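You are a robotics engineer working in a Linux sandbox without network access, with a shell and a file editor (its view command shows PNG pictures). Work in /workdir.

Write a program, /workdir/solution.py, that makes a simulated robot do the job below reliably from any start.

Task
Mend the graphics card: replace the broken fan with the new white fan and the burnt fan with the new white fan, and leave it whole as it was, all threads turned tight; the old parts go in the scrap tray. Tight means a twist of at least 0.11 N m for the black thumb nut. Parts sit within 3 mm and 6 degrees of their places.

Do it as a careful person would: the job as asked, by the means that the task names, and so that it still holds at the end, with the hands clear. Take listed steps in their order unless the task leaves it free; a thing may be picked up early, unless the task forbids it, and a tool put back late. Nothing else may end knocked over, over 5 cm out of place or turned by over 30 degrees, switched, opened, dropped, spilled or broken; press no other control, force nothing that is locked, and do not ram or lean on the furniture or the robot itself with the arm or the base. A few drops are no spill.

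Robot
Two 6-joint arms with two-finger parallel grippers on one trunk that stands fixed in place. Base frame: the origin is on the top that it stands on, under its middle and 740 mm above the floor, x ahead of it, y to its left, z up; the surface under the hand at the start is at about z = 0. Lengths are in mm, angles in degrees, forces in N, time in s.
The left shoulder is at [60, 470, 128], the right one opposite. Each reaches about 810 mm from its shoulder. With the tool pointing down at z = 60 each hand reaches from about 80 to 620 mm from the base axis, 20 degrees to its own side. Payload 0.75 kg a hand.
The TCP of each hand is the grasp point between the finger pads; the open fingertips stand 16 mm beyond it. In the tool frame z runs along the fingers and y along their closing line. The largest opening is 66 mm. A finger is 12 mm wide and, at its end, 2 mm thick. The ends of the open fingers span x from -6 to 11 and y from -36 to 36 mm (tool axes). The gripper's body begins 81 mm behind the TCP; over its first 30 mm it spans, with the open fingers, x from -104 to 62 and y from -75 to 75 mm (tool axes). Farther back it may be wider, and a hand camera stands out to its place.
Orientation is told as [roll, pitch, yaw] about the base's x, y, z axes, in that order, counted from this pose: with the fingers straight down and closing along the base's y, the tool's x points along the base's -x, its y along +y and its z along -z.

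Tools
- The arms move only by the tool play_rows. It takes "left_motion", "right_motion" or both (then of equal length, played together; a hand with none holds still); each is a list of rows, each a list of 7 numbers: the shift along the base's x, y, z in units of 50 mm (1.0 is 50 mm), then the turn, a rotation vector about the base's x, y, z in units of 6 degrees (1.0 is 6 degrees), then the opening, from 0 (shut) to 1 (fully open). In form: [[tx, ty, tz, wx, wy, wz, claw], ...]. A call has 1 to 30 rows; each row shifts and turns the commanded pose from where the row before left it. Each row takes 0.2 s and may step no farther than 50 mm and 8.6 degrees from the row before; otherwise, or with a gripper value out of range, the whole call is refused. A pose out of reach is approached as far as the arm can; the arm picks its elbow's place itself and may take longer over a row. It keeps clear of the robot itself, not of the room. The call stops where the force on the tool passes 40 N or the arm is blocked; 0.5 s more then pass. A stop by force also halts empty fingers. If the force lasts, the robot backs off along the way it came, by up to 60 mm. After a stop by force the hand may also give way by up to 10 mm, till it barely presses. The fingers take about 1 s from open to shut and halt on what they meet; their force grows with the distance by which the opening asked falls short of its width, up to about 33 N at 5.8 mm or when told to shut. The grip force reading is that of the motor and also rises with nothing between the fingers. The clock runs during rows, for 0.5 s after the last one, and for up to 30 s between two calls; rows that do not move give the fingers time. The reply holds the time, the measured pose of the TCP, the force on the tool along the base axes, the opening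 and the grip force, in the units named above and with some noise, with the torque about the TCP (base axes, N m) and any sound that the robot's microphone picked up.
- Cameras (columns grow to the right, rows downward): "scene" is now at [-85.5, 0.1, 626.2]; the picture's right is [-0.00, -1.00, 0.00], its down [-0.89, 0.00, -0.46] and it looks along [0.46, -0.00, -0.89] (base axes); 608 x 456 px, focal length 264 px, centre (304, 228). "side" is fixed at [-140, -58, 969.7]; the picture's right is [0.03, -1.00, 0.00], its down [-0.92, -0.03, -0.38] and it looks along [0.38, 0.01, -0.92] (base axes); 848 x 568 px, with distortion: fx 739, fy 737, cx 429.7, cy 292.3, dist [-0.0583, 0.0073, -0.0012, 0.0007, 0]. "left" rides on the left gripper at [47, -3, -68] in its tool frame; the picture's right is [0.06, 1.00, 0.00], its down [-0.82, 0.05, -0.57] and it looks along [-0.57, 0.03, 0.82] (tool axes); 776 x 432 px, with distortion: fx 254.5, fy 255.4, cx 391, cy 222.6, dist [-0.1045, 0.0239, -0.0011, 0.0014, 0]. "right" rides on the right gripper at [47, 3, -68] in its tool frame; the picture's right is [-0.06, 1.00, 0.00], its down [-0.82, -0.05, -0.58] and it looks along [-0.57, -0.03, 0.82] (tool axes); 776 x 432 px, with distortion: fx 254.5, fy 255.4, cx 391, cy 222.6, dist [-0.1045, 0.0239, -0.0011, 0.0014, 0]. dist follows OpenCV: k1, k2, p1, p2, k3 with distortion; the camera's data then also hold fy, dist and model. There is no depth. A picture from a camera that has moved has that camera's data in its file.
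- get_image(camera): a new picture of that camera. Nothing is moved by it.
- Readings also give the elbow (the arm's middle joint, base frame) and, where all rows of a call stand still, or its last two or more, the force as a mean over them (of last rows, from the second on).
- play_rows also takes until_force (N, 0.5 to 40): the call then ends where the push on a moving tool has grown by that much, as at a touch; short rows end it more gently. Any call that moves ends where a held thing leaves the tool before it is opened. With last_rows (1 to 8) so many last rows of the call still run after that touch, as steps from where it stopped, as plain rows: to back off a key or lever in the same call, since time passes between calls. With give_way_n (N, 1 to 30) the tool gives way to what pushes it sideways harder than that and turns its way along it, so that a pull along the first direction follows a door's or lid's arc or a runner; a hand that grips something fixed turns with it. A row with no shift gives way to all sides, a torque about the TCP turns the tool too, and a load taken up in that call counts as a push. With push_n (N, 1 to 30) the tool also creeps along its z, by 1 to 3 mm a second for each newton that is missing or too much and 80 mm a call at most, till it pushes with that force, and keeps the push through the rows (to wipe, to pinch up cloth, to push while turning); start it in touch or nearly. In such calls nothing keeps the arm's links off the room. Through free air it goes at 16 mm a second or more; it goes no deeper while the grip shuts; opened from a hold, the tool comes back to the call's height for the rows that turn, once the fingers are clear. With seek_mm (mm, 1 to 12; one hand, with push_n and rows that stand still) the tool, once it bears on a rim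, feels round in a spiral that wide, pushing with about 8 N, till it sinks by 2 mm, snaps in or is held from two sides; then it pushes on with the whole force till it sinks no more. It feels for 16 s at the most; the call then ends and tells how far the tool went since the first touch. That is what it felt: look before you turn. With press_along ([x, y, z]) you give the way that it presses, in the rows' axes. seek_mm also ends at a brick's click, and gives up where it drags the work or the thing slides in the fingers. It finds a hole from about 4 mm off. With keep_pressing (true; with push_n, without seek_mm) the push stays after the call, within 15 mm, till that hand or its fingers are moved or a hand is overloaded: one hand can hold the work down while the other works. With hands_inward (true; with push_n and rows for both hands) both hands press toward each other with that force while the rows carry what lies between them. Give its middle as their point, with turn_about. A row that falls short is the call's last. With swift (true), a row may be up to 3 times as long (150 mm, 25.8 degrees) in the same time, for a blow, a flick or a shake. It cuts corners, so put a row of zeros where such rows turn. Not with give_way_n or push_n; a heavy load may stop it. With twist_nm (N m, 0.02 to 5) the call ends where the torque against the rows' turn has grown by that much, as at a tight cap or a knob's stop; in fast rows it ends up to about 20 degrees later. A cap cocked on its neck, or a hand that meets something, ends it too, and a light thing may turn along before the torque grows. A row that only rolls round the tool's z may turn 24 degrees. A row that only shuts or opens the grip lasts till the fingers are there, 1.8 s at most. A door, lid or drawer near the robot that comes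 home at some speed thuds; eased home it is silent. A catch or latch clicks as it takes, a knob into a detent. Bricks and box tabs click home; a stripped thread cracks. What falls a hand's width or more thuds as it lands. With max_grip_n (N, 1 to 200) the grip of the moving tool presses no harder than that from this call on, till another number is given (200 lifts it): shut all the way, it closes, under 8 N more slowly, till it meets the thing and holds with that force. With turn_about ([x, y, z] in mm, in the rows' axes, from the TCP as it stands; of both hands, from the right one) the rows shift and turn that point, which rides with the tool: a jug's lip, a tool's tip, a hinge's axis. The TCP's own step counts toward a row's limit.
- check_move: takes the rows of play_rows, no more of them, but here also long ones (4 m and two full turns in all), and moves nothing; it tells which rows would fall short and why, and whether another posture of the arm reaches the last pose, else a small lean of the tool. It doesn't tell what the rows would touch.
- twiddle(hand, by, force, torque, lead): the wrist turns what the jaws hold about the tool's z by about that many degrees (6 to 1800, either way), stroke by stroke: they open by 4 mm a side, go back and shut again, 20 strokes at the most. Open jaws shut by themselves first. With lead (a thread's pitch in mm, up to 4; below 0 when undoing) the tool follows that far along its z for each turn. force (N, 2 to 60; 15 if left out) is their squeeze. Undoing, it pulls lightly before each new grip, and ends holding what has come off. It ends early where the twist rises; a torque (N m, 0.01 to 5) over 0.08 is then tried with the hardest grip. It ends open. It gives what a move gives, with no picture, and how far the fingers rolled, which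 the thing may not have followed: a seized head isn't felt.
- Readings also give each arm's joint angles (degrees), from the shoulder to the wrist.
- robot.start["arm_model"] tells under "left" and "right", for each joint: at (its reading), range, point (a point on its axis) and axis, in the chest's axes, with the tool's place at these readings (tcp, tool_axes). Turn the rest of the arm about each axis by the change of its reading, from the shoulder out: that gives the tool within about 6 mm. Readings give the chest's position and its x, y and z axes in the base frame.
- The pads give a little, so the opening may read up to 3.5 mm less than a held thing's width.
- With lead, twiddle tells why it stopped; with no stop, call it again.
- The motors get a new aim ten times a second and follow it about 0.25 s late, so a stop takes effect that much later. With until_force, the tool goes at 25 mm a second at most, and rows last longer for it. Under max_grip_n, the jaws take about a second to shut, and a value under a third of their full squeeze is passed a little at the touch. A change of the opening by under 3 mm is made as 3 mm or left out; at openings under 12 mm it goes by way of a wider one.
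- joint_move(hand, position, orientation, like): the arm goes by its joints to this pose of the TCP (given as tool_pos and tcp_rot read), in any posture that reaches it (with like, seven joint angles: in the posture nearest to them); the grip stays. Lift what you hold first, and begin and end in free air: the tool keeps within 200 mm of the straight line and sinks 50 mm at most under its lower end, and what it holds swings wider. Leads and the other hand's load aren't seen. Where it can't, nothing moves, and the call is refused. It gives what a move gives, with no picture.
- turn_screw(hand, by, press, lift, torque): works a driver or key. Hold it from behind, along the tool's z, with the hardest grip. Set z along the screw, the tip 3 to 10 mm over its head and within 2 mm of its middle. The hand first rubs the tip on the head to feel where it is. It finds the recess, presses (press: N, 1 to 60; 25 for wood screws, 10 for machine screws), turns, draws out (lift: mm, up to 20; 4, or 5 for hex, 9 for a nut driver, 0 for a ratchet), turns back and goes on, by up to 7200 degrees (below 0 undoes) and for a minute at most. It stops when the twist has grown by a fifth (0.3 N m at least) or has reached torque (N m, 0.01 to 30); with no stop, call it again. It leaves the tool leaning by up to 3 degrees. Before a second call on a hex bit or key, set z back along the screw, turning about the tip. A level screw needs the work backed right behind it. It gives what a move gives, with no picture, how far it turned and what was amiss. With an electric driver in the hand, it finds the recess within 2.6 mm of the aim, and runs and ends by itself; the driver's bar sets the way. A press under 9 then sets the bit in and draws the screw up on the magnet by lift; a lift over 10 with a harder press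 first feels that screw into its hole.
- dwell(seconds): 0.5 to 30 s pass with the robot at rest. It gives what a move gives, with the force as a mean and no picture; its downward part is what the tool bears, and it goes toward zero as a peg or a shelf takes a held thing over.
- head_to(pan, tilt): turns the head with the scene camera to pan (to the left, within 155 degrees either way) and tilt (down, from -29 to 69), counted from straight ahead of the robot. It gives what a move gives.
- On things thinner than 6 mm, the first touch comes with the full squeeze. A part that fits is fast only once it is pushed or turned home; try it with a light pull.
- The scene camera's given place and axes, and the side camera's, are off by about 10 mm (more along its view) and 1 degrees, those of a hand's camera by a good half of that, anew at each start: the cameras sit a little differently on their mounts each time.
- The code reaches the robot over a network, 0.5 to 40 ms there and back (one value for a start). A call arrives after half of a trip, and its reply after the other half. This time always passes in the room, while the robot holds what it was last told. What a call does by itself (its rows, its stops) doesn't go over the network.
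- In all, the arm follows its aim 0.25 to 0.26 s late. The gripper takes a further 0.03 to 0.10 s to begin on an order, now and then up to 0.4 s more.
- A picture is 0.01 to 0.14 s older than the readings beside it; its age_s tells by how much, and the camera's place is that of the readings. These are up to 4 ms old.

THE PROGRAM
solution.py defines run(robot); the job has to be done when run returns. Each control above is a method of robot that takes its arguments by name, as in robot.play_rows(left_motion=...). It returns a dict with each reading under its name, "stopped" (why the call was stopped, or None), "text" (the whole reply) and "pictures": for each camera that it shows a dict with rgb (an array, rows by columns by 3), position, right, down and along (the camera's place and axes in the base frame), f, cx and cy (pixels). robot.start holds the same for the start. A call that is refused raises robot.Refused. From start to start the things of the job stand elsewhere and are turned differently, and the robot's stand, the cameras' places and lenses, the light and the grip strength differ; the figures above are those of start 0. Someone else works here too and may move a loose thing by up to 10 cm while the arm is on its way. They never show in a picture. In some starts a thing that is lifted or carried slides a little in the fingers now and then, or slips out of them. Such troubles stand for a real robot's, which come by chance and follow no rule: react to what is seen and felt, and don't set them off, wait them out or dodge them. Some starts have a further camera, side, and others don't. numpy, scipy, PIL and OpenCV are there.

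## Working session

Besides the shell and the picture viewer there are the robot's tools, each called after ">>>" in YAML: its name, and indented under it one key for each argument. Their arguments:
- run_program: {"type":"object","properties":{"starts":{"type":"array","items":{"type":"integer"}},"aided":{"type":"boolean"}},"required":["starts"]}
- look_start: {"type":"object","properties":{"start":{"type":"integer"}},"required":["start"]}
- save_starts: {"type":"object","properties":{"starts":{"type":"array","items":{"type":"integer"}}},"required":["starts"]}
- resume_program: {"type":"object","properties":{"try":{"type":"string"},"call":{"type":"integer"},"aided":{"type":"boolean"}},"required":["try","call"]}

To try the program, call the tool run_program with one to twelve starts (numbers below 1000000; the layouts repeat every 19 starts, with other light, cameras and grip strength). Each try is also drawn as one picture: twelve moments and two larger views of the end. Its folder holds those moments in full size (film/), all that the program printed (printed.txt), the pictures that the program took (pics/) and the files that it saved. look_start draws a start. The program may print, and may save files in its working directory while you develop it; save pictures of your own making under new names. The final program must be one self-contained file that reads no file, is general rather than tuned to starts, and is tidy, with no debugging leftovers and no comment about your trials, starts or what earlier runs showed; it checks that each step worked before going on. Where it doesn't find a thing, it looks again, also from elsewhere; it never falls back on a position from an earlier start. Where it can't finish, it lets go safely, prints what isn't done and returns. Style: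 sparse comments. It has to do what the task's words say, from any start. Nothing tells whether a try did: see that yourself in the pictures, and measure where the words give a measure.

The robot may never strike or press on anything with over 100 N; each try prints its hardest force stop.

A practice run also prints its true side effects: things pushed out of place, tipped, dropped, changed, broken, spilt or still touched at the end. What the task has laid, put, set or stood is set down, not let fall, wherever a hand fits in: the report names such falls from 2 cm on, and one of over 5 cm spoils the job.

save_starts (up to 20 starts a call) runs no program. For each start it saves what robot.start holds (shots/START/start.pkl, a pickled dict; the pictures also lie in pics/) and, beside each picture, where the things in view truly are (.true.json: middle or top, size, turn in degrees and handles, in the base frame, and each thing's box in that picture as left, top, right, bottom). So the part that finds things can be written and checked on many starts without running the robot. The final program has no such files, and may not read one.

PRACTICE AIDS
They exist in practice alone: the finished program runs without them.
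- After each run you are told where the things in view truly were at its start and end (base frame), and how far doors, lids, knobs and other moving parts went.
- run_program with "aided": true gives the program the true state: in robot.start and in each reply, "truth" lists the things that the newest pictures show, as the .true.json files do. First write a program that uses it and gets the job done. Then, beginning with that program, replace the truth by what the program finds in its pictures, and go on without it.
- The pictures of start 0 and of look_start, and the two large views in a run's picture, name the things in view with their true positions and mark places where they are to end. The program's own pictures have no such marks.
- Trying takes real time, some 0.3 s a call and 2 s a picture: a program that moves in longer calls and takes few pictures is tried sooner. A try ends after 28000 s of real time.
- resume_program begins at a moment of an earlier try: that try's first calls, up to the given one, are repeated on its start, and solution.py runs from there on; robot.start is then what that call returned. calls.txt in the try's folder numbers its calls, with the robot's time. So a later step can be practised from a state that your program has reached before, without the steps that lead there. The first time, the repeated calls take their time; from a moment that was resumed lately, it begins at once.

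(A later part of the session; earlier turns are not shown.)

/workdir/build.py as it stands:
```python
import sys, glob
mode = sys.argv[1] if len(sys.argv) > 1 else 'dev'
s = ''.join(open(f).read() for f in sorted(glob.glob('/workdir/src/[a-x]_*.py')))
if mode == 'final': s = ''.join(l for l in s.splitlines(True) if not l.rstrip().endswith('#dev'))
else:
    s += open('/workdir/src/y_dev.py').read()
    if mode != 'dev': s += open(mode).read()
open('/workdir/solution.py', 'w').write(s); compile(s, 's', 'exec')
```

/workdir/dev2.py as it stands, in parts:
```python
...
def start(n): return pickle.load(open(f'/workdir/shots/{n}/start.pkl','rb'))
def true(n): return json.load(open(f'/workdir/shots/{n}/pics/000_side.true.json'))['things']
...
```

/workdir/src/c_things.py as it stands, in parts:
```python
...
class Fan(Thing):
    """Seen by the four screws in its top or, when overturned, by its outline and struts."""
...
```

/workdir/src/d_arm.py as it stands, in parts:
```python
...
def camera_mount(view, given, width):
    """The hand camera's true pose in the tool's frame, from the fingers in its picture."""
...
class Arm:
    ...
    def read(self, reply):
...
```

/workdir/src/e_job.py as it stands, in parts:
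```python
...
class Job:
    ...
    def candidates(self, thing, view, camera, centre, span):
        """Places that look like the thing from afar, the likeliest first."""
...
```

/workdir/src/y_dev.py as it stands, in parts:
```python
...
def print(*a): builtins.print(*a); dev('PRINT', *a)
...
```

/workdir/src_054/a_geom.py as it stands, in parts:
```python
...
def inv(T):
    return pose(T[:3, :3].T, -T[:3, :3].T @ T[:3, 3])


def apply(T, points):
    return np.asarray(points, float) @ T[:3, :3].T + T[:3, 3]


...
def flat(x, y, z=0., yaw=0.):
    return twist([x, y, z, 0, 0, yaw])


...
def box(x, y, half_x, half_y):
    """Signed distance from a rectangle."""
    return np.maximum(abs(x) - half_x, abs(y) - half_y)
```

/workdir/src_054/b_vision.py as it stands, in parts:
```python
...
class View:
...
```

```bash
cd /workdir; cut -c1-170 runs/062*/dev.txt | sed 's/  */ /g'
```

```text
 mount right [ 0.32 2.13 3.16 -0.29 -0.06 0.02] 0.9921875
[35.8, -21.2, 0.0, 125.6, 21.0, 80.1, -18.6] [ 35.8 -21.2 0. 125.6 -159. -80.1 161.4]
q [ 36.19 -20.42 126.71 -159.16 -79.91 161.14]
q after [ 7.54 -21.93 111.06 -0.25 92.15 6.89] True [-3.3 0.5 -6.6 -0.41 1.2 0.6 ]
[-1.2 0.1 0.5 0.08 -0.06 0.3 ]
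```

>>> save_starts:
  starts: [100,101,102,103,104,105,106,107,108,109,110,111,112,113,114,115,116,117,118,119]

```text
shots/100: start.pkl, pics/000_scene.true.json, pics/000_right.true.json, pics/000_left.true.json, pics/000_side.true.json
shots/101: start.pkl, pics/000_scene.true.json, pics/000_right.true.json, pics/000_left.true.json, pics/000_side.true.json
shots/102: start.pkl, pics/000_scene.true.json, pics/000_right.true.json, pics/000_left.true.json, pics/000_side.true.json
shots/103: start.pkl, pics/000_scene.true.json, pics/000_right.true.json, pics/000_left.true.json, pics/000_side.true.json
shots/104: start.pkl, pics/000_scene.true.json, pics/000_right.true.json, pics/000_left.true.json, pics/000_side.true.json
shots/105: start.pkl, pics/000_scene.true.json, pics/000_right.true.json, pics/000_left.true.json, pics/000_side.true.json
shots/106: start.pkl, pics/000_scene.true.json, pics/000_right.true.json, pics/000_left.true.json, pics/000_side.true.json
shots/107: start.pkl, pics/000_scene.true.json, pics/000_right.true.json, pics/000_left.true.json, pics/000_side.true.json
shots/108: start.pkl, pics/000_scene.true.json, pics/000_right.true.json, pics/000_left.true.json, pics/000_side.true.json
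shots/109: start.pkl, pics/000_scene.true.json, pics/000_right.true.json, pics/000_left.true.json, pics/000_side.true.json
shots/110: start.pkl, pics/000_scene.true.json, pics/000_right.true.json, pics/000_left.true.json, pics/000_side.true.json
shots/111: start.pkl, pics/000_scene.true.json, pics/000_right.true.json, pics/000_left.true.json, pics/000_side.true.json
shots/112: start.pkl, pics/000_scene.true.json, pics/000_right.true.json, pics/000_left.true.json, pics/000_side.true.json
shots/113: start.pkl, pics/000_scene.true.json, pics/000_right.true.json, pics/000_left.true.json, pics/000_side.true.json
shots/114: start.pkl, pics/000_scene.true.json, pics/000_right.true.json, pics/000_left.true.json, pics/000_side.true.json
shots/115: start.pkl, pics/000_scene.true.json, pics/000_right.true.json, pics/000_left.true.json, pics/000_side.true.json
shots/116: start.pkl, pics/000_scene.true.json, pics/000_right.true.json, pics/000_left.true.json, pics/000_side.true.json
shots/117: start.pkl, pics/000_scene.true.json, pics/000_right.true.json, pics/000_left.true.json, pics/000_side.true.json
shots/118: start.pkl, pics/000_scene.true.json, pics/000_right.true.json, pics/000_left.true.json, pics/000_side.true.json
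shots/119: start.pkl, pics/000_scene.true.json, pics/000_right.true.json, pics/000_left.true.json, pics/000_side.true.json
```

>>> save_starts:
  starts: [120,121,122,123,124,125,126,127,128,129,130,131,132,133,134,135,136,137,138,139]

```text
shots/120: start.pkl, pics/000_scene.true.json, pics/000_right.true.json, pics/000_left.true.json, pics/000_side.true.json
shots/121: start.pkl, pics/000_scene.true.json, pics/000_right.true.json, pics/000_left.true.json, pics/000_side.true.json
shots/122: start.pkl, pics/000_scene.true.json, pics/000_right.true.json, pics/000_left.true.json, pics/000_side.true.json
shots/123: start.pkl, pics/000_scene.true.json, pics/000_right.true.json, pics/000_left.true.json, pics/000_side.true.json
shots/124: start.pkl, pics/000_scene.true.json, pics/000_right.true.json, pics/000_left.true.json, pics/000_side.true.json
shots/125: start.pkl, pics/000_scene.true.json, pics/000_right.true.json, pics/000_left.true.json, pics/000_side.true.json
shots/126: start.pkl, pics/000_scene.true.json, pics/000_right.true.json, pics/000_left.true.json, pics/000_side.true.json
shots/127: start.pkl, pics/000_scene.true.json, pics/000_right.true.json, pics/000_left.true.json, pics/000_side.true.json
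shots/128: start.pkl, pics/000_scene.true.json, pics/000_right.true.json, pics/000_left.true.json, pics/000_side.true.json
shots/129: start.pkl, pics/000_scene.true.json, pics/000_right.true.json, pics/000_left.true.json, pics/000_side.true.json
shots/130: start.pkl, pics/000_scene.true.json, pics/000_right.true.json, pics/000_left.true.json, pics/000_side.true.json
shots/131: start.pkl, pics/000_scene.true.json, pics/000_right.true.json, pics/000_left.true.json, pics/000_side.true.json
shots/132: start.pkl, pics/000_scene.true.json, pics/000_right.true.json, pics/000_left.true.json, pics/000_side.true.json
shots/133: start.pkl, pics/000_scene.true.json, pics/000_right.true.json, pics/000_left.true.json, pics/000_side.true.json
shots/134: start.pkl, pics/000_scene.true.json, pics/000_right.true.json, pics/000_left.true.json, pics/000_side.true.json
shots/135: start.pkl, pics/000_scene.true.json, pics/000_right.true.json, pics/000_left.true.json, pics/000_side.true.json
shots/136: start.pkl, pics/000_scene.true.json, pics/000_right.true.json, pics/000_left.true.json, pics/000_side.true.json
shots/137: start.pkl, pics/000_scene.true.json, pics/000_right.true.json, pics/000_left.true.json, pics/000_side.true.json
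shots/138: start.pkl, pics/000_scene.true.json, pics/000_right.true.json, pics/000_left.true.json, pics/000_side.true.json
shots/139: start.pkl, pics/000_scene.true.json, pics/000_right.true.json, pics/000_left.true.json, pics/000_side.true.json
```

>>> save_starts:
  starts: [140,141,142,143,144,145,146,147,148,149,150,151,152,153,154,155,156,157,158,159]

```text
shots/140: start.pkl, pics/000_scene.true.json, pics/000_right.true.json, pics/000_left.true.json, pics/000_side.true.json
shots/141: start.pkl, pics/000_scene.true.json, pics/000_right.true.json, pics/000_left.true.json, pics/000_side.true.json
shots/142: start.pkl, pics/000_scene.true.json, pics/000_right.true.json, pics/000_left.true.json, pics/000_side.true.json
shots/143: start.pkl, pics/000_scene.true.json, pics/000_right.true.json, pics/000_left.true.json, pics/000_side.true.json
shots/144: start.pkl, pics/000_scene.true.json, pics/000_right.true.json, pics/000_left.true.json, pics/000_side.true.json
shots/145: start.pkl, pics/000_scene.true.json, pics/000_right.true.json, pics/000_left.true.json, pics/000_side.true.json
shots/146: start.pkl, pics/000_scene.true.json, pics/000_right.true.json, pics/000_left.true.json, pics/000_side.true.json
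shots/147: start.pkl, pics/000_scene.true.json, pics/000_right.true.json, pics/000_left.true.json, pics/000_side.true.json
shots/148: start.pkl, pics/000_scene.true.json, pics/000_right.true.json, pics/000_left.true.json, pics/000_side.true.json
shots/149: start.pkl, pics/000_scene.true.json, pics/000_right.true.json, pics/000_left.true.json, pics/000_side.true.json
shots/150: start.pkl, pics/000_scene.true.json, pics/000_right.true.json, pics/000_left.true.json, pics/000_side.true.json
shots/151: start.pkl, pics/000_scene.true.json, pics/000_right.true.json, pics/000_left.true.json, pics/000_side.true.json
shots/152: start.pkl, pics/000_scene.true.json, pics/000_right.true.json, pics/000_left.true.json, pics/000_side.true.json
shots/153: start.pkl, pics/000_scene.true.json, pics/000_right.true.json, pics/000_left.true.json, pics/000_side.true.json
shots/154: start.pkl, pics/000_scene.true.json, pics/000_right.true.json, pics/000_left.true.json, pics/000_side.true.json
shots/155: start.pkl, pics/000_scene.true.json, pics/000_right.true.json, pics/000_left.true.json, pics/000_side.true.json
shots/156: start.pkl, pics/000_scene.true.json, pics/000_right.true.json, pics/000_left.true.json, pics/000_side.true.json
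shots/157: start.pkl, pics/000_scene.true.json, pics/000_right.true.json, pics/000_left.true.json, pics/000_side.true.json
shots/158: start.pkl, pics/000_scene.true.json, pics/000_right.true.json, pics/000_left.true.json, pics/000_side.true.json
shots/159: start.pkl, pics/000_scene.true.json, pics/000_right.true.json, pics/000_left.true.json, pics/000_side.true.json
```

```bash
cd /workdir; python3 build.py; cat > t10.py <<'E'
import sys
exec(open('/workdir/dev2.py').read())
INFO=[]
def dev(*a): INFO.append(a)
class R: pass
rows=[]
for n in range(int(sys.argv[1]),int(sys.argv[2])):
    r=R(); r.start=start(n); job=Job(r); view=View(r.start['pictures']['scene']); T=true(n)
    def tr(name,z=None): return [np.array(t.get('centre',t.get('top'))) for t in T if t['name']==name and (z is None or t['centre'][2]<z)]
    out=[n, round(float(view.rgb.mean()))]
    for thing,name in ((job.card,'red shroud'),(job.tray,'scrap tray')):
        INFO.clear(); c=job.candidates(thing,view,view.T,flat(200,0,0,-90),560); thing.T=c[0] if c else None
        out+=[INFO[0][2][0][0], round(np.hypot(*(thing.T[:2,3]-tr(name)[0][:2]))) if c else None]
        if not c: break
    else:
        fan=Fan('new fan',flat(0,0),seated=False); INFO.clear()
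        f=job.candidates(fan,view,view.T,flat(220,0,4,-90),600)
        f=[T_ for T_ in f if box(*apply(inv(job.card.T),T_[:3,3])[:2],*job.card.size[:2])>15]
        out.append([round(min(np.hypot(*(F[:2,3]-p[:2])) for p in tr('white fan',30))) for F in f])
    out.append([round(float(camera_mount(View(r.start['pictures'][a.hand]),a.given_mount,a.width)[1]),2) for a in job.arms])
    print(*out,flush=True)
E
(python3 t10.py 100 130 > o1.txt 2>&1 &) ; python3 t10.py 130 160 > o2.txt 2>&1; sleep 15; cat o1.txt o2.txt | tr -d ',' | paste - - | column -t -s$'\t'
```

```text
bash: column: command not found
```

```bash
cd /workdir; cat o1.txt o2.txt; wc -l src/*
```

```text
100 115 0.75 10 0.84 19 [9, 9] [0.99, 0.96]
101 125 0.8 16 0.94 12 [11, 11] [1.0, 0.98]
102 116 0.73 12 0.86 22 [13, 14] [0.98, 0.86]
103 139 0.77 15 0.97 10 [20, 21] [0.99, 0.99]
104 142 0.71 17 0.82 32 [17, 17] [0.99, 0.97]
105 140 0.81 4 0.97 2 [5, 6] [0.96, 0.78]
106 130 0.71 13 0.92 14 [15, 18] [0.99, 0.97]
107 127 0.84 18 1.0 19 [16, 18] [0.98, 1.0]
108 127 0.8 13 0.97 8 [26, 28] [0.98, 0.93]
109 115 0.8 11 0.97 11 [16, 16] [0.98, 0.98]
110 103 0.77 12 0.99 10 [11, 13] [0.95, 0.97]
111 120 0.64 21 0.78 48 [15, 13] [0.98, 0.96]
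112 125 0.81 17 0.98 11 [16, 17] [0.98, 0.97]
113 120 0.77 9 0.91 7 [9, 10] [1.0, 0.94]
114 99 0.74 17 0.95 21 [15, 14] [0.98, 0.97]
115 92 0.73 5 0.94 12 [6, 8] [1.0, 1.0]
116 100 0.79 2 0.98 8 [11, 13] [0.95, 0.96]
117 109 0.79 23 0.99 20 [19, 21] [0.98, 0.98]
118 131 0.67 11 0.7 33 [18, 18] [0.89, 0.47]
119 111 0.75 12 0.95 13 [6, 4] [0.98, 0.95]
120 106 0.78 2 0.94 10 [5, 8] [0.98, 0.99]
121 130 0.77 17 0.96 12 [27, 24] [0.98, 0.83]
122 114 0.7 4 0.93 4 [5, 5] [0.99, 0.87]
123 103 0.75 9 0.83 25 [6, 7] [0.98, 0.97]
124 130 0.75 5 0.92 7 [5, 7] [0.96, 0.79]
125 101 0.78 16 0.98 15 [14, 14] [0.93, 1.0]
126 127 0.8 6 0.95 8 [8, 10] [0.95, 0.99]
127 108 0.69 5 0.84 15 [4, 5] [0.98, 0.99]
128 122 0.74 15 0.87 8 [17, 17] [0.97, 0.9]
129 119 0.69 13 0.84 16 [11, 9] [1.0, 0.99]
130 129 0.71 24 0.9 20 [24, 24] [0.96, 0.99]
131 132 0.74 9 0.95 10 [17, 15] [0.98, 0.98]
132 116 0.72 3 0.89 11 [4, 3] [1.0, 0.98]
133 106 0.78 5 0.89 3 [3, 5] [0.98, 1.0]
134 125 0.78 10 0.96 20 [15, 16] [1.0, 1.0]
135 114 0.73 16 0.88 21 [14, 12] [0.98, 0.98]
136 117 0.71 9 0.89 12 [11, 11] [0.99, 0.99]
137 119 0.77 16 0.94 14 [16, 16] [0.94, 0.97]
138 125 0.75 8 0.83 22 [10, 9] [0.8, 0.88]
139 125 0.74 7 0.98 10 [18, 21] [0.97, 0.98]
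140 103 0.78 15 0.99 7 [27, 31] [0.97, 0.83]
141 123 0.75 21 0.99 24 [17, 17] [0.99, 0.98]
142 120 0.78 6 0.96 7 [15, 20] [1.0, 0.98]
143 117 0.7 18 0.81 22 [22, 24] [0.95, 0.98]
144 138 0.66 16 0.82 34 [9, 9] [1.0, 1.0]
145 121 0.83 2 0.94 12 [1, 2] [0.96, 0.98]
146 141 0.78 16 0.95 8 [20, 25] [0.99, 0.95]
147 119 0.81 10 0.94 8 [14, 17] [0.99, 0.97]
148 129 0.67 16 0.85 16 [13, 14] [0.95, 0.99]
149 111 0.78 5 0.92 7 [7, 7] [0.97, 0.91]
150 135 0.71 12 0.9 21 [10, 12] [0.98, 0.99]
151 132 0.76 9 0.95 6 [9, 10] [0.98, 0.98]
152 125 0.74 5 0.97 10 [4, 4] [0.98, 0.95]
153 114 0.72 7 0.95 8 [7, 8] [0.98, 1.0]
154 123 0.76 8 0.97 9 [6, 5] [0.98, 0.98]
155 122 0.73 10 0.87 16 [9, 11] [0.95, 0.99]
156 132 0.78 11 0.92 18 [12, 14] [0.91, 0.96]
157 119 0.78 7 0.91 16 [3, 4] [0.96, 0.99]
158 125 0.74 10 0.89 14 [14, 15] [0.97, 0.98]
159 103 0.76 25 0.87 28 [24, 23] [0.98, 0.8]
  101 src/a_geom.py
  176 src/b_vision.py
  212 src/c_things.py
  478 src/d_arm.py
  712 src/e_job.py
  121 src/y_dev.py
 1800 total
```

```bash
cd /workdir; cat t10.py; cat build.py; cat src/a_geom.py src/b_vision.py
```

```text
import sys
exec(open('/workdir/dev2.py').read())
INFO=[]
def dev(*a): INFO.append(a)
class R: pass
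rows=[]
for n in range(int(sys.argv[1]),int(sys.argv[2])):
    r=R(); r.start=start(n); job=Job(r); view=View(r.start['pictures']['scene']); T=true(n)
    def tr(name,z=None): return [np.array(t.get('centre',t.get('top'))) for t in T if t['name']==name and (z is None or t['centre'][2]<z)]
    out=[n, round(float(view.rgb.mean()))]
    for thing,name in ((job.card,'red shroud'),(job.tray,'scrap tray')):
        INFO.clear(); c=job.candidates(thing,view,view.T,flat(200,0,0,-90),560); thing.T=c[0] if c else None
        out+=[INFO[0][2][0][0], round(np.hypot(*(thing.T[:2,3]-tr(name)[0][:2]))) if c else None]
        if not c: break
    else:
        fan=Fan('new fan',flat(0,0),seated=False); INFO.clear()
        f=job.candidates(fan,view,view.T,flat(220,0,4,-90),600)
        f=[T_ for T_ in f if box(*apply(inv(job.card.T),T_[:3,3])[:2],*job.card.size[:2])>15]
        out.append([round(min(np.hypot(*(F[:2,3]-p[:2])) for p in tr('white fan',30))) for F in f])
    out.append([round(float(camera_mount(View(r.start['pictures'][a.hand]),a.given_mount,a.width)[1]),2) for a in job.arms])
    print(*out,flush=True)
import sys, glob
mode = sys.argv[1] if len(sys.argv) > 1 else 'dev'
s = ''.join(open(f).read() for f in sorted(glob.glob('/workdir/src/[a-x]_*.py')))
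if mode == 'final': s = ''.join(l for l in s.splitlines(True) if not l.rstrip().endswith('#dev'))
else:
    s += open('/workdir/src/y_dev.py').read()
    if mode != 'dev': s += open(mode).read()
open('/workdir/solution.py', 'w').write(s); compile(s, 's', 'exec')
"""Mends the graphics card: nuts and shroud off, two fans swapped, shroud and nuts on again.

Lengths are in mm and angles in degrees. A thing's frame lies in the middle of its underside.
"""
import contextlib
import itertools

import cv2
import numpy as np
from scipy import linalg, ndimage
from scipy.spatial.transform import Rotation

DOWN = np.diag([-1., 1., -1.])
JOINTS = [0, 1, 3, 4, 5, 6]
WRIST = np.arange(6) > 2
TIP = 15.
HAND = 200.
REACH = 582.
TRAVEL_Z = 115.
MEETING = (200, 0, 250)
BENCH = np.mgrid[-120:420:4., -560:560:4.]
RED = np.float32([1, -.5, -.5])
SEATS = (-58, 0, 58)
STUDS = (-99, 99)
SEAT_Z, SHROUD_Z, NUT_Z, THREAD_Z = 48., 54., 63., 68.4


class Trouble(Exception):
    """A step did not work out."""


# ---------------------------------------------------------------- geometry

def rot(vector):
    return Rotation.from_rotvec(np.radians(vector)).as_matrix()


def pose(R, p):
    T = np.eye(4)
    T[:3, :3], T[:3, 3] = R, p
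    return T


def inv(T):
    return pose(T[:3, :3].T, -T[:3, :3].T @ T[:3, 3])


def apply(T, points):
    return np.asarray(points, float) @ T[:3, :3].T + T[:3, 3]


def twist(x):
    return pose(rot(x[3:]), x[:3])


def flat(x, y, z=0., yaw=0.):
    return twist([x, y, z, 0, 0, yaw])


def up(T, by):
    return flat(0, 0, by) @ T


def down(p, yaw=0., pitch=0.):
    return pose(rot([0, 0, yaw]) @ rot([0, pitch, 0]) @ DOWN, p)


def diff(A, B=np.eye(4)):
    turn = Rotation.from_matrix(A[:3, :3] @ B[:3, :3].T).as_rotvec()
    return np.r_[A[:3, 3] - B[:3, 3], np.degrees(turn)]


def heading(T):
    return np.degrees(np.arctan2(-T[0, 1], T[1, 1]))


def slant(T):
    return np.degrees(np.arccos(min(1., abs(T[2, 2]))))


def level(T):
    return flat(*T[:3, 3], heading(T))


def apart(A, B):
    return np.hypot(*(A - B)[:2, 3])


def wrap(angle, period=360.):
    return (angle + period / 2) % period - period / 2


def spiral(k, gap):
    return flat(*rot([0, 0, 137 * k])[0] * gap * np.sqrt(k))


def box(x, y, half_x, half_y):
    """Signed distance from a rectangle."""
    return np.maximum(abs(x) - half_x, abs(y) - half_y)


# ---------------------------------------------------------------- pictures

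def sample(image, uv, border=cv2.BORDER_REPLICATE):
    uv = np.clip(uv, -1e4, 1e4).astype(np.float32)
    return cv2.remap(image, uv[..., 0], uv[..., 1], cv2.INTER_LINEAR, borderMode=border)


def ramp(x, low, high):
    return np.clip((x - low) / (high - low), 0, 1)


def redness(rgb):
    r, g, b = np.moveaxis(rgb, -1, 0)
    return ramp((r - g - 1.5 * abs(g - b)) / (r + g + b + 30), .02, .12)


def blueness(rgb):
    return (rgb[..., 2] - rgb[..., 0]) / (rgb.sum(-1) + 30)


def brightness(rgb):
    return np.log(rgb.max(-1) + 15)


def dotness(rgb, step):
    """Small bright spots with dark all round: the screws in a fan's corners."""
    light = cv2.GaussianBlur(np.log(rgb.mean(-1) + 15), (0, 0), .5 / step)
    a = np.arange(-np.ceil(4 / step), np.ceil(4 / step) + 1) * step
    circle = abs(np.hypot(*np.meshgrid(a, a)) - 3.3) < step / 2
    return ramp(light - cv2.dilate(light, circle.astype(np.uint8)), 0, .25)


class View:
    def __init__(self, picture):
        self.rgb = np.asarray(picture['rgb'], np.float32)
        self.f = np.array([picture['f'], picture.get('fy', picture['f'])], float)
        self.c = np.array([picture['cx'], picture['cy']], float)
        self.dist = np.array(picture.get('dist', np.zeros(5)), float)
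        axes = np.array([picture['right'], picture['down'], picture['along']]).T
        self.T = pose(Rotation.from_matrix(axes).as_matrix(), picture['position'])
        self.free = np.ones(self.rgb.shape[:2], np.float32)

    def project(self, P):
        z = np.maximum(P[..., 2], 1e-3)
        x, y = P[..., 0] / z, P[..., 1] / z
        k1, k2, p1, p2, k3 = self.dist
        r2 = np.minimum(x * x + y * y, 9)
        d = 1 + r2 * (k1 + r2 * (k2 + r2 * k3))
        return self.c + self.f * np.stack([x * d + 2 * p1 * x * y + p2 * (r2 + 2 * x * x),
                                           y * d + p1 * (r2 + 2 * y * y) + 2 * p2 * x * y], -1)

    def read(self, X, x, y, z):
        """Colours at points of the frame X, and whether they are in sight."""
        P = apply(X, np.stack(np.broadcast_arrays(x, y, z), -1))
        uv = self.project(P)
        return sample(self.rgb, uv), (sample(self.free, uv, cv2.BORDER_CONSTANT) > .99) & (P[..., 2] > 10)

    def hide(self, outline):
        mask = np.zeros(self.free.shape, np.uint8)
        cv2.fillPoly(mask, [np.round(np.clip(outline, -3000, 3000)).astype(np.int32)], 1)
        self.free[cv2.dilate(mask, np.ones((7, 7), np.uint8)) > 0] = 0

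    def normals(self, X, E):
        P = apply(X, E[:, :3])
        uv = self.project(P)
        along = self.project(P + .2 * E[:, 3:6] @ X[:3, :3].T) - uv
        along /= np.linalg.norm(along, axis=1)[:, None] + 1e-9
        across = along[:, ::-1] * [1, -1]
        outward = self.project(P + .2 * E[:, 6:9] @ X[:3, :3].T) - uv
        return uv, across * np.where((across * outward).sum(1) < 0, -1, 1)[:, None], along


# Edge points are rows of place, direction and outward normal.

def line(a, b, normal, step=3.):
    a, b = np.array(a, float), np.array(b, float)
    length = np.linalg.norm(b - a)
    n = max(1, round(length / step))
    places = a + (np.arange(n)[:, None] + .5) / n * (b - a)
    return np.hstack([places, np.tile((b - a) / length, (n, 1)), np.tile(normal, (n, 1))])


def ring(centre, radius, sign=1, n=36):
    a = np.arange(n) * 2 * np.pi / n
    out = np.c_[np.cos(a), np.sin(a), 0 * a]
    return np.hstack([centre + radius * out, np.cross([0, 0, 1], out), sign * out])


def moved(T, E):
    return np.hstack([apply(T, E[:, :3]), E[:, 3:6] @ T[:3, :3].T, E[:, 6:] @ T[:3, :3].T])


def facing(X, E):
    return ((inv(X)[:3, 3] - E[:, :3]) * E[:, 6:]).sum(1)


def silhouette(X, half_x, half_y, top, corner):
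    """Outline of a box: its top edges, and its bottom edges on the sides that face the camera."""
    x, y = half_x - corner, half_y - corner
    E = np.vstack([line([-x, s * half_y, top], [x, s * half_y, top], [0, s, 0]) for s in (-1, 1)]
                  + [line([s * half_x, -y, top], [s * half_x, y, top], [s, 0, 0]) for s in (-1, 1)])
    E[facing(X, E) > 0, 2] = 0
    return E


def steepest(channel, uv, across, along, reach):
    """Offset and slope of the steepest fall of the channel along each normal."""
    d = np.arange(-reach - 1.5, reach + 1.51, .5)
    profile = sum(sample(channel, uv[:, None] + d[:, None] * across[:, None] + k * along[:, None]) for k in (-1, 0, 1))
    slope = -ndimage.gaussian_filter1d(profile, 1.5, axis=1, order=1, mode='nearest') * 2 / 3
    score = slope * np.exp(-.5 * (d / (reach + 1)) ** 2)
    score[:, 1:-1] *= (slope[:, 1:-1] >= slope[:, 2:]) & (slope[:, 1:-1] >= slope[:, :-2])
    k, i = np.arange(len(uv)), score[:, 2:-2].argmax(1) + 2
    a, b, c = slope[k, i - 1], slope[k, i], slope[k, i + 1]
    return d[i] + .25 * np.clip((a - c) / np.minimum(a - 2 * b + c, -1e-6), -1, 1), b * (score[k, i] > 0)


def fit(view, place, edges, P, reaches, x):
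    """Fits the model's pose in the camera, place(x), to the picture from x on; the prior is 0 with covariance P.

    Returns x, its covariance, the number of edge points found and their share of those in sight.
    """
    prior = np.linalg.inv(P)
    for reach in reaches:
        X = place(x)
        parts, in_sight = [], 0
        for channel, E in edges(view, X):
            uv, across, along = view.normals(X, E)
            seen = view.read(X, *E[None, :, :3].transpose(2, 0, 1))[1][0]
            d, slope = steepest(channel, uv, across, along, reach)
            parts.append(np.hstack([E[:, :3], uv + across * d[:, None], across])[seen & (slope > 2.5)])
            in_sight += seen.sum()
        points, found, across = np.hsplit(np.vstack(parts), [3, 5])
        if len(points) < 8:
            return x, P, 0, 0.

        def residual(x):
            return ((view.project(apply(place(x), points)) - found) * across).sum(1)

        r = residual(x)
        J = np.array([(residual(x + d) - r) * 100 for d in np.eye(len(x)) * .01]).T
        dx = np.zeros(len(x))
        for scale in np.geomspace(max(reach / 2, .6), max(reach / 8, .5), 6):
            w = (1 + ((r + J @ dx) / scale) ** 2) ** -1.5 / max(.8, reach / 3) ** 2
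            H = J.T @ (w[:, None] * J) + prior
            dx = -np.linalg.solve(H, J.T @ (w * r) + prior @ x)
        x = x + dx
    good = int((abs(residual(x)) < 1).sum())
    return x, np.linalg.inv(H), good, good / in_sight


def match(view, X, pattern, span, turns, step, in_sight=.25):
    """Slides and turns a pattern in the frame X; returns its best places as (score, pose in that frame)."""
    top, radius, evidence, template = pattern
    k, n = int(np.ceil(radius / step)), int(span / step)
    grid = np.arange(-n - k, n + k + 1) * step
    rgb, seen = view.read(X, grid[:, None], grid, top)
    seen = seen.astype(np.float32)
    shown = evidence(rgb, step).astype(np.float32) * seen
    x, y = np.meshgrid(grid[n:-n], grid[n:-n], indexing='ij')
    scores = []
    for turn in np.radians(turns):
        weights = template(x * np.cos(turn) + y * np.sin(turn), y * np.cos(turn) - x * np.sin(turn))
        score = 0
        for sign in (1, -1):
            mask = (weights * sign > 0).astype(np.float32)
            if mask.any():
                total, share = (cv2.matchTemplate(m, mask / mask.sum(), cv2.TM_CCORR) for m in (shown, seen))
                score = score + np.where(share > in_sight, sign * total / np.maximum(share, .25), -9) - .15 * (1 - share)
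        scores.append(score)
    best, turn = np.max(scores, 0), np.asarray(turns)[np.argmax(scores, 0)]
    peaks = np.argwhere((best == ndimage.maximum_filter(best, k | 1)) & (best > 0))
    found = [(best[i, j], flat((i - n) * step, (j - n) * step, 0, turn[i, j])) for i, j in peaks]
    return sorted(found, key=lambda item: -item[0])
```

```bash
cd /workdir; cat src/c_things.py src/y_dev.py
```

```text
# ---------------------------------------------------------------- the things

def band(distance, inner, outer):
    """Template: 1 inside a shape and -1 in a band round it."""
    return 1. * (distance < 0) - ((distance > inner) & (distance < outer))


def screw_edges(view, fans):
    E = np.vstack([ring([x, y, 12], 1.9, 1, 10) for x in (-20.5, 20.5) for y in (-20.5, 20.5)])
    return view.rgb.mean(2), np.vstack([moved(T, E) for T in fans])


def screw_template(x, y):
    return 1. * (np.hypot(abs(x) - 20.5, abs(y) - 20.5) < 1.2)


class Thing:
    """near and far: patterns for a hand's camera and the head's, as (height, radius, evidence, template).

    home is a part's pose in the card's frame, and like_turn the angle between its possible grips.
    """
    period, like_turn, step, turn_step, turn_limit = 180, 180, 2., 2, 25
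    spread, fallen_spread = (20, 20, 1.5, .3, .3, 10), (20, 20, 20, 10, 10, 10)
    starts, reaches = [(0, 0)], (12, 8, 5, 3, 2)
    least, least_share, likeness, in_sight = 50, .7, .55, .25
    play, reaches_held, least_held = (3, .5, 3, .7, 5, .7), (10, 6, 3, 2), 40
    pad, room, shifts, leans, scrap, fell_from = 3, 14, [0], [0], False, 0

    def __init__(self, name, home=None, seated=True):
        self.name, self.home, self.seated = name, home, seated and home is not None
        self.T, self.fallen, self.overturned, self.handled, self.failed_grips = None, False, False, False, []

    @property
    def far(self):
        return self.near

    def trust(self, view, X):
        return .2 if self.overturned else 1

    def turns(self, limit):
        n = int(min(limit, self.period / 2) / self.turn_step)
        return np.arange(-n, n + 1) * self.turn_step

    def grip(self, yaw, pitch=0, shift=0, rise=0):
        """The tool's pose in the thing's frame when it holds the thing."""
        return flat(0, 0, 0, yaw) @ down([shift, 0, self.grip_z + rise + abs(pitch) / 25], 0, pitch) @ flat(-self.pad, 0, -TIP)

    def lose(self, T):
        self.T, self.seated, self.fallen, self.fell_from = flat(*T[:2, 3], 0, heading(T)), False, True, T[2, 3]

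    def landings(self):
        """Rounds of guesses at a fallen thing's height and tilt: flat, then propped up; or aloft in the other hand."""
        if slant(self.T) > 60:
            return [[self.T @ flat(0, 0, z) for z in (-12, 0, 12)]]
        tilts = [rot(angle * axis) for angle in (14, 28) for axis in ring(0, 1, n=8)[:, :3]]
        return [[pose(R, [*self.T[:2, 3], z]) @ flat(0, 0, 0, heading(self.T)) for R in turns for z in heights]
                for turns, heights in (([np.eye(3)], range(0, 76, 12)), (tilts, (4, 14, 54, 66)))]


class Shroud(Thing):
    size, width, grip_z = (108, 29, 9), 58, 1.8
    shifts, leans = [0, -30, 30, -60, 60, -90, 90], [0, -20, 20]
    near = (9, 125, lambda rgb, step: redness(rgb),
            lambda x, y: band(np.maximum(box(x, y, 107, 28), 23 - np.hypot(np.minimum(abs(x), abs(abs(x) - 58)), y)), 3, 12))

    def edges(self, view, X):
        z = 2.5 if self.overturned else 9
        E = np.vstack([line([s * 108, a, z], [s * 108, a + 13, z], [s, 0, 0]) for s in (-1, 1) for a in (-25, 12)]
                      + [ring([x, 0, z], 22, -1) for x in SEATS])
        sides = silhouette(X, 108, 29, 9, 4)
        return [(view.rgb @ RED, np.vstack([sides[sides[:, 7] != 0], E[facing(X, E) < 3]]))]

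    def trust(self, view, X):
        """Overturned, it shows the shaded insides of its walls as grooves."""
        grooved = False
        for side in (-1, 1):
            rgb, seen = view.read(X, np.array([[-90, -85, -32, -26, 26, 32, 85, 90]]).T, side * np.arange(17, 31), 9)
            red = (rgb @ RED)[seen.all(1)].sum(0)
            banks = np.minimum(np.maximum.accumulate(red), np.maximum.accumulate(red[::-1])[::-1])
            grooved |= (banks - red).max() > .06 * red.max()
        return 1 if grooved == self.overturned else .2


class Fan(Thing):
    """Seen by the four screws in its top or, when overturned, by its outline and struts."""
    size, width, grip_z, shifts = (25, 25, 12), 50, 3.5, [0, -14, 14]
    period, like_turn, turn_limit, in_sight = 90, 90, 45, .6
    spread = (20, 20, 4, 1.5, 1.5, 10)
    reaches_held, least_held = (8, 5, 3, 2), 18
    least = property(lambda self: 40 if self.overturned else 24)
    least_share = property(lambda self: .8 if self.overturned else .7)
    likeness = property(lambda self: .4 if self.scrap else .6)
    step = property(lambda self: 1.5 if self.overturned else .7)
    turn_step = property(lambda self: 6 if self.overturned else 3)
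    reaches = property(lambda self: (8, 6, 4, 3, 2, 2) if self.overturned else (4, 3, 2, 2))

    @property
    def near(self):
        if not self.overturned:
            return 12, 32, dotness, screw_template
        return (12, 46, lambda rgb, step: -brightness(rgb),
                lambda x, y: band(box(x, y, 24, 24), 4, 9) * (np.hypot(x, y) > 22) - (not self.scrap) * (np.hypot(x, y) < 19))

    @property
    def far(self):
        if not self.scrap:
            return 12, 30, lambda rgb, step: np.log(rgb.min(-1) + 15) / 1.5, lambda x, y: band(np.hypot(x, y) - 13, 9, 14)
        return 8, 46, lambda rgb, step: -brightness(rgb), lambda x, y: band(np.hypot(x, y) - 27, 10, 18) * (np.hypot(x, y) > 12)

    def edges(self, view, X):
        if not self.overturned:
            return [screw_edges(view, [np.eye(4)])]
        strut = np.vstack([line([2.5, s * 1.5, 12], [17.5, s * 1.5, 12], [0, s, 0], 2.5) for s in (-1, 1)])
        struts = [moved(flat(0, 0, 0, angle), strut) for angle in range(0, 360, 90) if not self.scrap]
        return [(-40 * brightness(view.rgb), np.vstack([silhouette(X, *self.size, 2), *struts]))]


def around(view, X, radii, z):
    a = np.radians(np.arange(0, 360, 5.))
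    r = np.array(radii, float)[:, None]
    return (a,) + view.read(X, r * np.cos(a), r * np.sin(a), z)


def printed(view, X):
    """Whether the place lies on white paper, such as the leaflet with its pictures of parts."""
    blue = blueness(view.rgb)
    bench = np.median(view.rgb[blue > np.median(blue)].min(-1))
    return (around(view, X, [50, 70, 90], 0)[1].min(-1) > 2 * bench).mean() > .35


def hub_colour(view, X):
    return np.median(around(view, X, [7.5], 11.5)[1][0], 0)


def blade_phase(view, X):
    """Direction of one of the seven blades, in the fan's frame."""
    a, rgb, _ = around(view, X, [13, 15, 17, 19], 7)
    light = np.clip(rgb.mean(-1) / np.percentile(rgb.mean(-1), 50), 0, 1).mean(0)
    return np.degrees(np.angle((light * np.exp(7j * a)).sum())) / 7


class Nut(Thing):
    size, width, grip_z = (9, 9, 18), 18, 6.5
    period, like_turn, step, pad, room = 0, 15, 1., 0, 13
    turned = 0
    spread, fallen_spread = (20, 20, 2, .05, .05, .05), (20, 20, 8, .05, .05, .05)
    starts, reaches = [(0, 0), *ring(0, 4.5, n=6)[:, :2], *ring(0, 9, n=12)[:, :2]], (5, 3, 2, 2)
    least, least_share, likeness = 18, .6, .85
    play, reaches_held, least_held = (2, .3, 2, .3, .5, .3), (8, 5, 3, 2), 8
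    near = (13, 22, lambda rgb, step: -brightness(rgb), lambda x, y: band(np.hypot(x, y) - 8, 6, 12))

    def landings(self):
        return [[flat(*self.T[:2, 3], z) for z in (0, 66)]]

    def edges(self, view, X):
        rings = np.array([ring([0, 0, z], r) for r, z in ((8.8, 18), (8.8, 6), (7, 0))])
        eye = inv(X)[:3, 3]
        out = ((rings[..., :2] - eye[:2]) * rings[..., 6:8]).sum(-1) / (eye[2] - rings[..., 2])
        return [(-view.rgb.max(2), rings[out.argmax(0), np.arange(rings.shape[1])])]


class Tray(Thing):
    size = (85, 55, 28)
    reaches = (24, 12, 8, 5, 3, 2)
    near = (14, 122, lambda rgb, step: redness(rgb), lambda x, y: band(box(x, y, 82, 52), 8, 20))

    def edges(self, view, X):
        return [(100 * redness(view.rgb), silhouette(X, *self.size, 8))]


class Card(Thing):
    """The card in its clamp, seen by its shroud or, when that is off, by the fans in their seats."""
    size = (145, 60, 81)
    spread = (20, 20, .1, .03, .03, 10)

    def __init__(self):
        super().__init__('graphics card')
        self.shroud = Shroud('shroud', flat(0, 0, SHROUD_Z))
        self.nuts = [Nut('thumb nut', flat(x, 0, NUT_Z)) for x in STUDS]
        self.fans = [Fan('fan', flat(x, 0, SEAT_Z)) for x in SEATS]

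    parts = property(lambda self: [self.shroud, *self.nuts, *self.fans])
    seats = property(lambda self: [fan.home for fan in self.fans if fan.seated])
    covered = property(lambda self: self.shroud.seated)
    step = property(lambda self: 2. if self.covered else .8)
    turn_step = property(lambda self: 2 if self.covered else 1)
    reaches = property(lambda self: (16, 10, 6, 3, 2) if self.covered else (4, 3, 2, 2))
    least = property(lambda self: 40 if self.covered else 30)
    likeness = property(lambda self: .55 if self.covered else .8)

    @property
    def near(self):
        if self.covered:
            return (NUT_Z,) + Shroud.near[1:]
        return SEAT_Z + 12, 86, dotness, lambda x, y: sum(screw_template(x - seat[0, 3], y) for seat in self.seats)

    @property
    def far(self):
        if self.covered:
            return self.near
        return (SEAT_Z, 140, lambda rgb, step: ramp(-blueness(rgb), -.1, -.02) - redness(rgb),
                lambda x, y: band(box(x, y, 105, 26), 16, 30))

    def edges(self, view, X):
        if self.covered:
            return [(channel, moved(self.shroud.home, E)) for channel, E in self.shroud.edges(view, X @ self.shroud.home)]
        side = line([-2.4, 5, 60], [2.4, 5, 60], [0, 1, 0], 1.2)
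        E = np.vstack([moved(flat(x, 0, 0, a), side) for x in STUDS for a in range(0, 360, 60)])
        brass = view.rgb @ np.float32([.5, .5, -1])
        return [screw_edges(view, self.seats), (brass, E[facing(X, E) < 0])]




import pickle, traceback, time
np.set_printoptions(precision=2, suppress=True, linewidth=200)
LOG, STATES, COUNT, LAST = [], [], [0], {}
VERBOSE = False
import builtins
OUT = open('dev.txt', 'w')
def dev(*a): builtins.print(*a, file=OUT, flush=True)
def print(*a): builtins.print(*a); dev('PRINT', *a)
def truth_of(r):
    t = r.get('truth'); t = t['things'] if isinstance(t, dict) else t
    return t or []
def dev_reply(arm, r):
    extra = [l for l in r['text'].split('\n') if not l.startswith(('left', 'right', 'chest', 'head', 'time_s', 'stops so far'))]
    if extra: dev('   TEXT', r['time_s'], ' | '.join(extra)[:300])
    f = np.linalg.norm(r[arm.hand + '_ft_force'])
    if f > 22: dev('   FORCE', r['time_s'], r[arm.hand + '_ft_force'])
    LAST['truth'] = truth_of(r)
def dev_picture(arm, picture):
    e = dict(call=COUNT[0], pic=dict(picture), truth=LAST.get('truth'))
    if arm: e.update(h=arm.hand, q=arm.q.copy(), w=arm.width, M=arm.mount, at=arm.at(), held=arm.held and arm.held.name, hold=arm.hold, off=arm.offsets.copy())
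    LOG.append(e)
FITS = []
def dev_look(arm, thing, found, fits):
    info = sorted(FITS, key=lambda f: -f[0] * f[1])[:2]; FITS.clear()
    head = ('   look #%d %s %s' % (len(LOG) - 1, arm.hand, thing.name + ' OVER' * thing.overturned), [(round(float(s), 2), diff(inv(thing.T) @ T)[[0, 1, 2, 5]].round(0).tolist()) for s, T in found[:2]], info)
    if not fits: return dev('   NOT SEEN', *head)
    _, T, off, _ = max(fits, key=lambda r: r[0])
    LOG[-1].update(thing=thing.name, T=T, at=arm.chain.fk(arm.q + off))
    dev(*head, 'off', off.round(1), 'T', np.r_[T[:3, 3], heading(T), slant(T)].round(1))
class Counting:
    def __init__(s, robot): s._r = robot; s.start = robot.start; s.Refused = robot.Refused
    def __getattr__(s, k):
        f = getattr(s._r, k)
        def g(**kw):
            r = f(**kw); COUNT[0] += 1; return r
        return g
class P_(pickle.Pickler):
    def persistent_id(s, o):
        if isinstance(o, Counting): return 'robot'
        if isinstance(o, View): return 'view'
        if isinstance(o, type) and o.__name__ in ('Job', 'Arm', 'Chain', 'Card', 'Shroud', 'Fan', 'Nut', 'Tray'): return o.__name__
def dev_state(job, name, args):
    import io
    for a in job.arms: a.r = {k: v for k, v in a.r.items() if k != 'pictures'}
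    b = io.BytesIO(); P_(b).dump((job, name, args)); STATES.append((COUNT[0], name, b.getvalue())); dev('   call', COUNT[0])
def dev_load(robot, run_name, call):
    import io, glob
    class U(pickle.Unpickler):
        def persistent_load(s, k): return robot if k == 'robot' else None if k == 'view' else globals()[k]
    d = glob.glob('/workdir/runs/%s*' % run_name)[0]
    blob = [b for c, n, b in pickle.load(open(d + '/states.pkl', 'rb')) if c == call][-1]
    COUNT[0] = call
    job, name, args = U(io.BytesIO(blob)).load(); job.dev_start = int(d.split('start')[-1])
    return dev_upgrade(job), name, args
_run = run
def run(robot):
    robot = Counting(robot)
    try:
        if 'main' in globals(): main(robot)
        else: _run(robot)
    except Exception: print(traceback.format_exc())
    finally:
        for e in LOG: e['pic']['rgb'] = cv2.imencode('.png', np.asarray(e['pic']['rgb']))[1]
        pickle.dump(LOG, open('log.pkl', 'wb')); pickle.dump(STATES, open('states.pkl', 'wb'))
SKIP = []
def dev_skip(job, steps):
    if not SKIP: return steps
    name, args = SKIP
    return steps[[(s[1].__name__, s[2:]) for s in steps].index((name, tuple(args))):]
def dev_resume(robot, run_name, call):
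    job, name, args = dev_load(robot, run_name, call)
    SKIP[:] = name, args
    return job
def dev_here(robot):
    import glob, io
    class U(pickle.Unpickler):
        def persistent_load(s, k): return robot if k == 'robot' else None if k == 'view' else globals()[k]
    for f in sorted(glob.glob('/workdir/runs/*/states.pkl'), reverse=True):
        for c, n, b in reversed(pickle.load(open(f, 'rb'))):
            try: job, name, args = U(io.BytesIO(b)).load()
            except Exception: break
            if all(abs(np.array(a.joints) - robot.start[a.hand + '_joint angles']).max() < 2 for a in job.arms) and abs(max(a.r['time_s'] for a in job.arms) - robot.start['time_s']) < 4:
                COUNT[0] = c; dev('STATE', f, c, n); SKIP[:] = name, args; job.dev_start = int(f.split('start')[-1].split('/')[0])
                return dev_upgrade(job)
def dev_drop(arm, goal, frac, how=None):
    real = arm.robot
    class R:
        def __getattr__(s, k): return getattr(real, k)
        def play_rows(s, **kw):
            (key, rows), = kw.items()
            moving = [i for i, r in enumerate(rows) if np.hypot(*r[:2]) > .2] or [0]
            k = moving[min(len(moving) - 1, int(frac * len(moving)))]
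            rows = [r[:6] + [r[6] if i < k else 1.] for i, r in enumerate(rows)][:k + 2] + [[0] * 6 + [1.]] * 2
            arm.robot = real
            r = dict(real.play_rows(**{key: rows})); r['stopped'] = 'let go'; r[arm.hand + '_grip_width'] = 0
            return r
    arm.robot = R()
    try: (how or arm.travel)(goal)
    except Trouble as t: dev('   dropped:', t)
    arm.opening = 1.; arm.sync(); arm.grip(1)
def dev_truth(job, name, near):
    r = job.robot.get_image(camera='scene'); c = [t for t in truth_of(r) if t['name'] == name and 'centre' in t]
    if name == 'white fan': c = [t for t in c if not (t['tilt'] < 2 and abs(t['centre'][2] - 54) < 1.5)]
    return min(c, key=lambda t: np.hypot(*(np.array(t['centre'][:2]) - near[:2, 3]))) if c else None
def dev_upgrade(job):
    for a in job.arms:
        if not hasattr(a, 'rest'): a.rest, a.usual = down([300, np.sign(a.shoulder[1]) * 440, 240]), [36., -9, 0, 80, 0, 110, 36] if a.hand == 'right' else [63., 34, 0, 41, 0, 106, 62]
    for f in job.old.values(): f.scrap = True
    if not hasattr(job, 'free_end'): job.free_end = np.sign((job.old['broken'].home - job.old['burnt'].home)[0, 3])
    if hasattr(job, 'clear'): return job
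    for t in [job.card, job.tray, *job.card.parts]: t.overturned, t.failed_grips = False, []
    for a in job.arms: a.busy = a is job.busy
    job.failures = 0; spots = job.spots
    view = View(pickle.load(open('/workdir/shots/%d/start.pkl' % job.dev_start, 'rb'))['pictures']['scene'])
    rgb, seen = view.read(inv(view.T) @ flat(*(job.card_from_head - job.card.T)[:2, 3]), *BENCH, 0)
    blue = blueness(cv2.GaussianBlur(rgb, (0, 0), .7))
    job.clear, job.taken = seen & (blue > .4 * np.percentile(blue, 70)), [(job.card, job.card.T), *spots.items()]
    job.spots = {(p, job.arm_for(p)): T for p, T in spots.items()}
    return job
```

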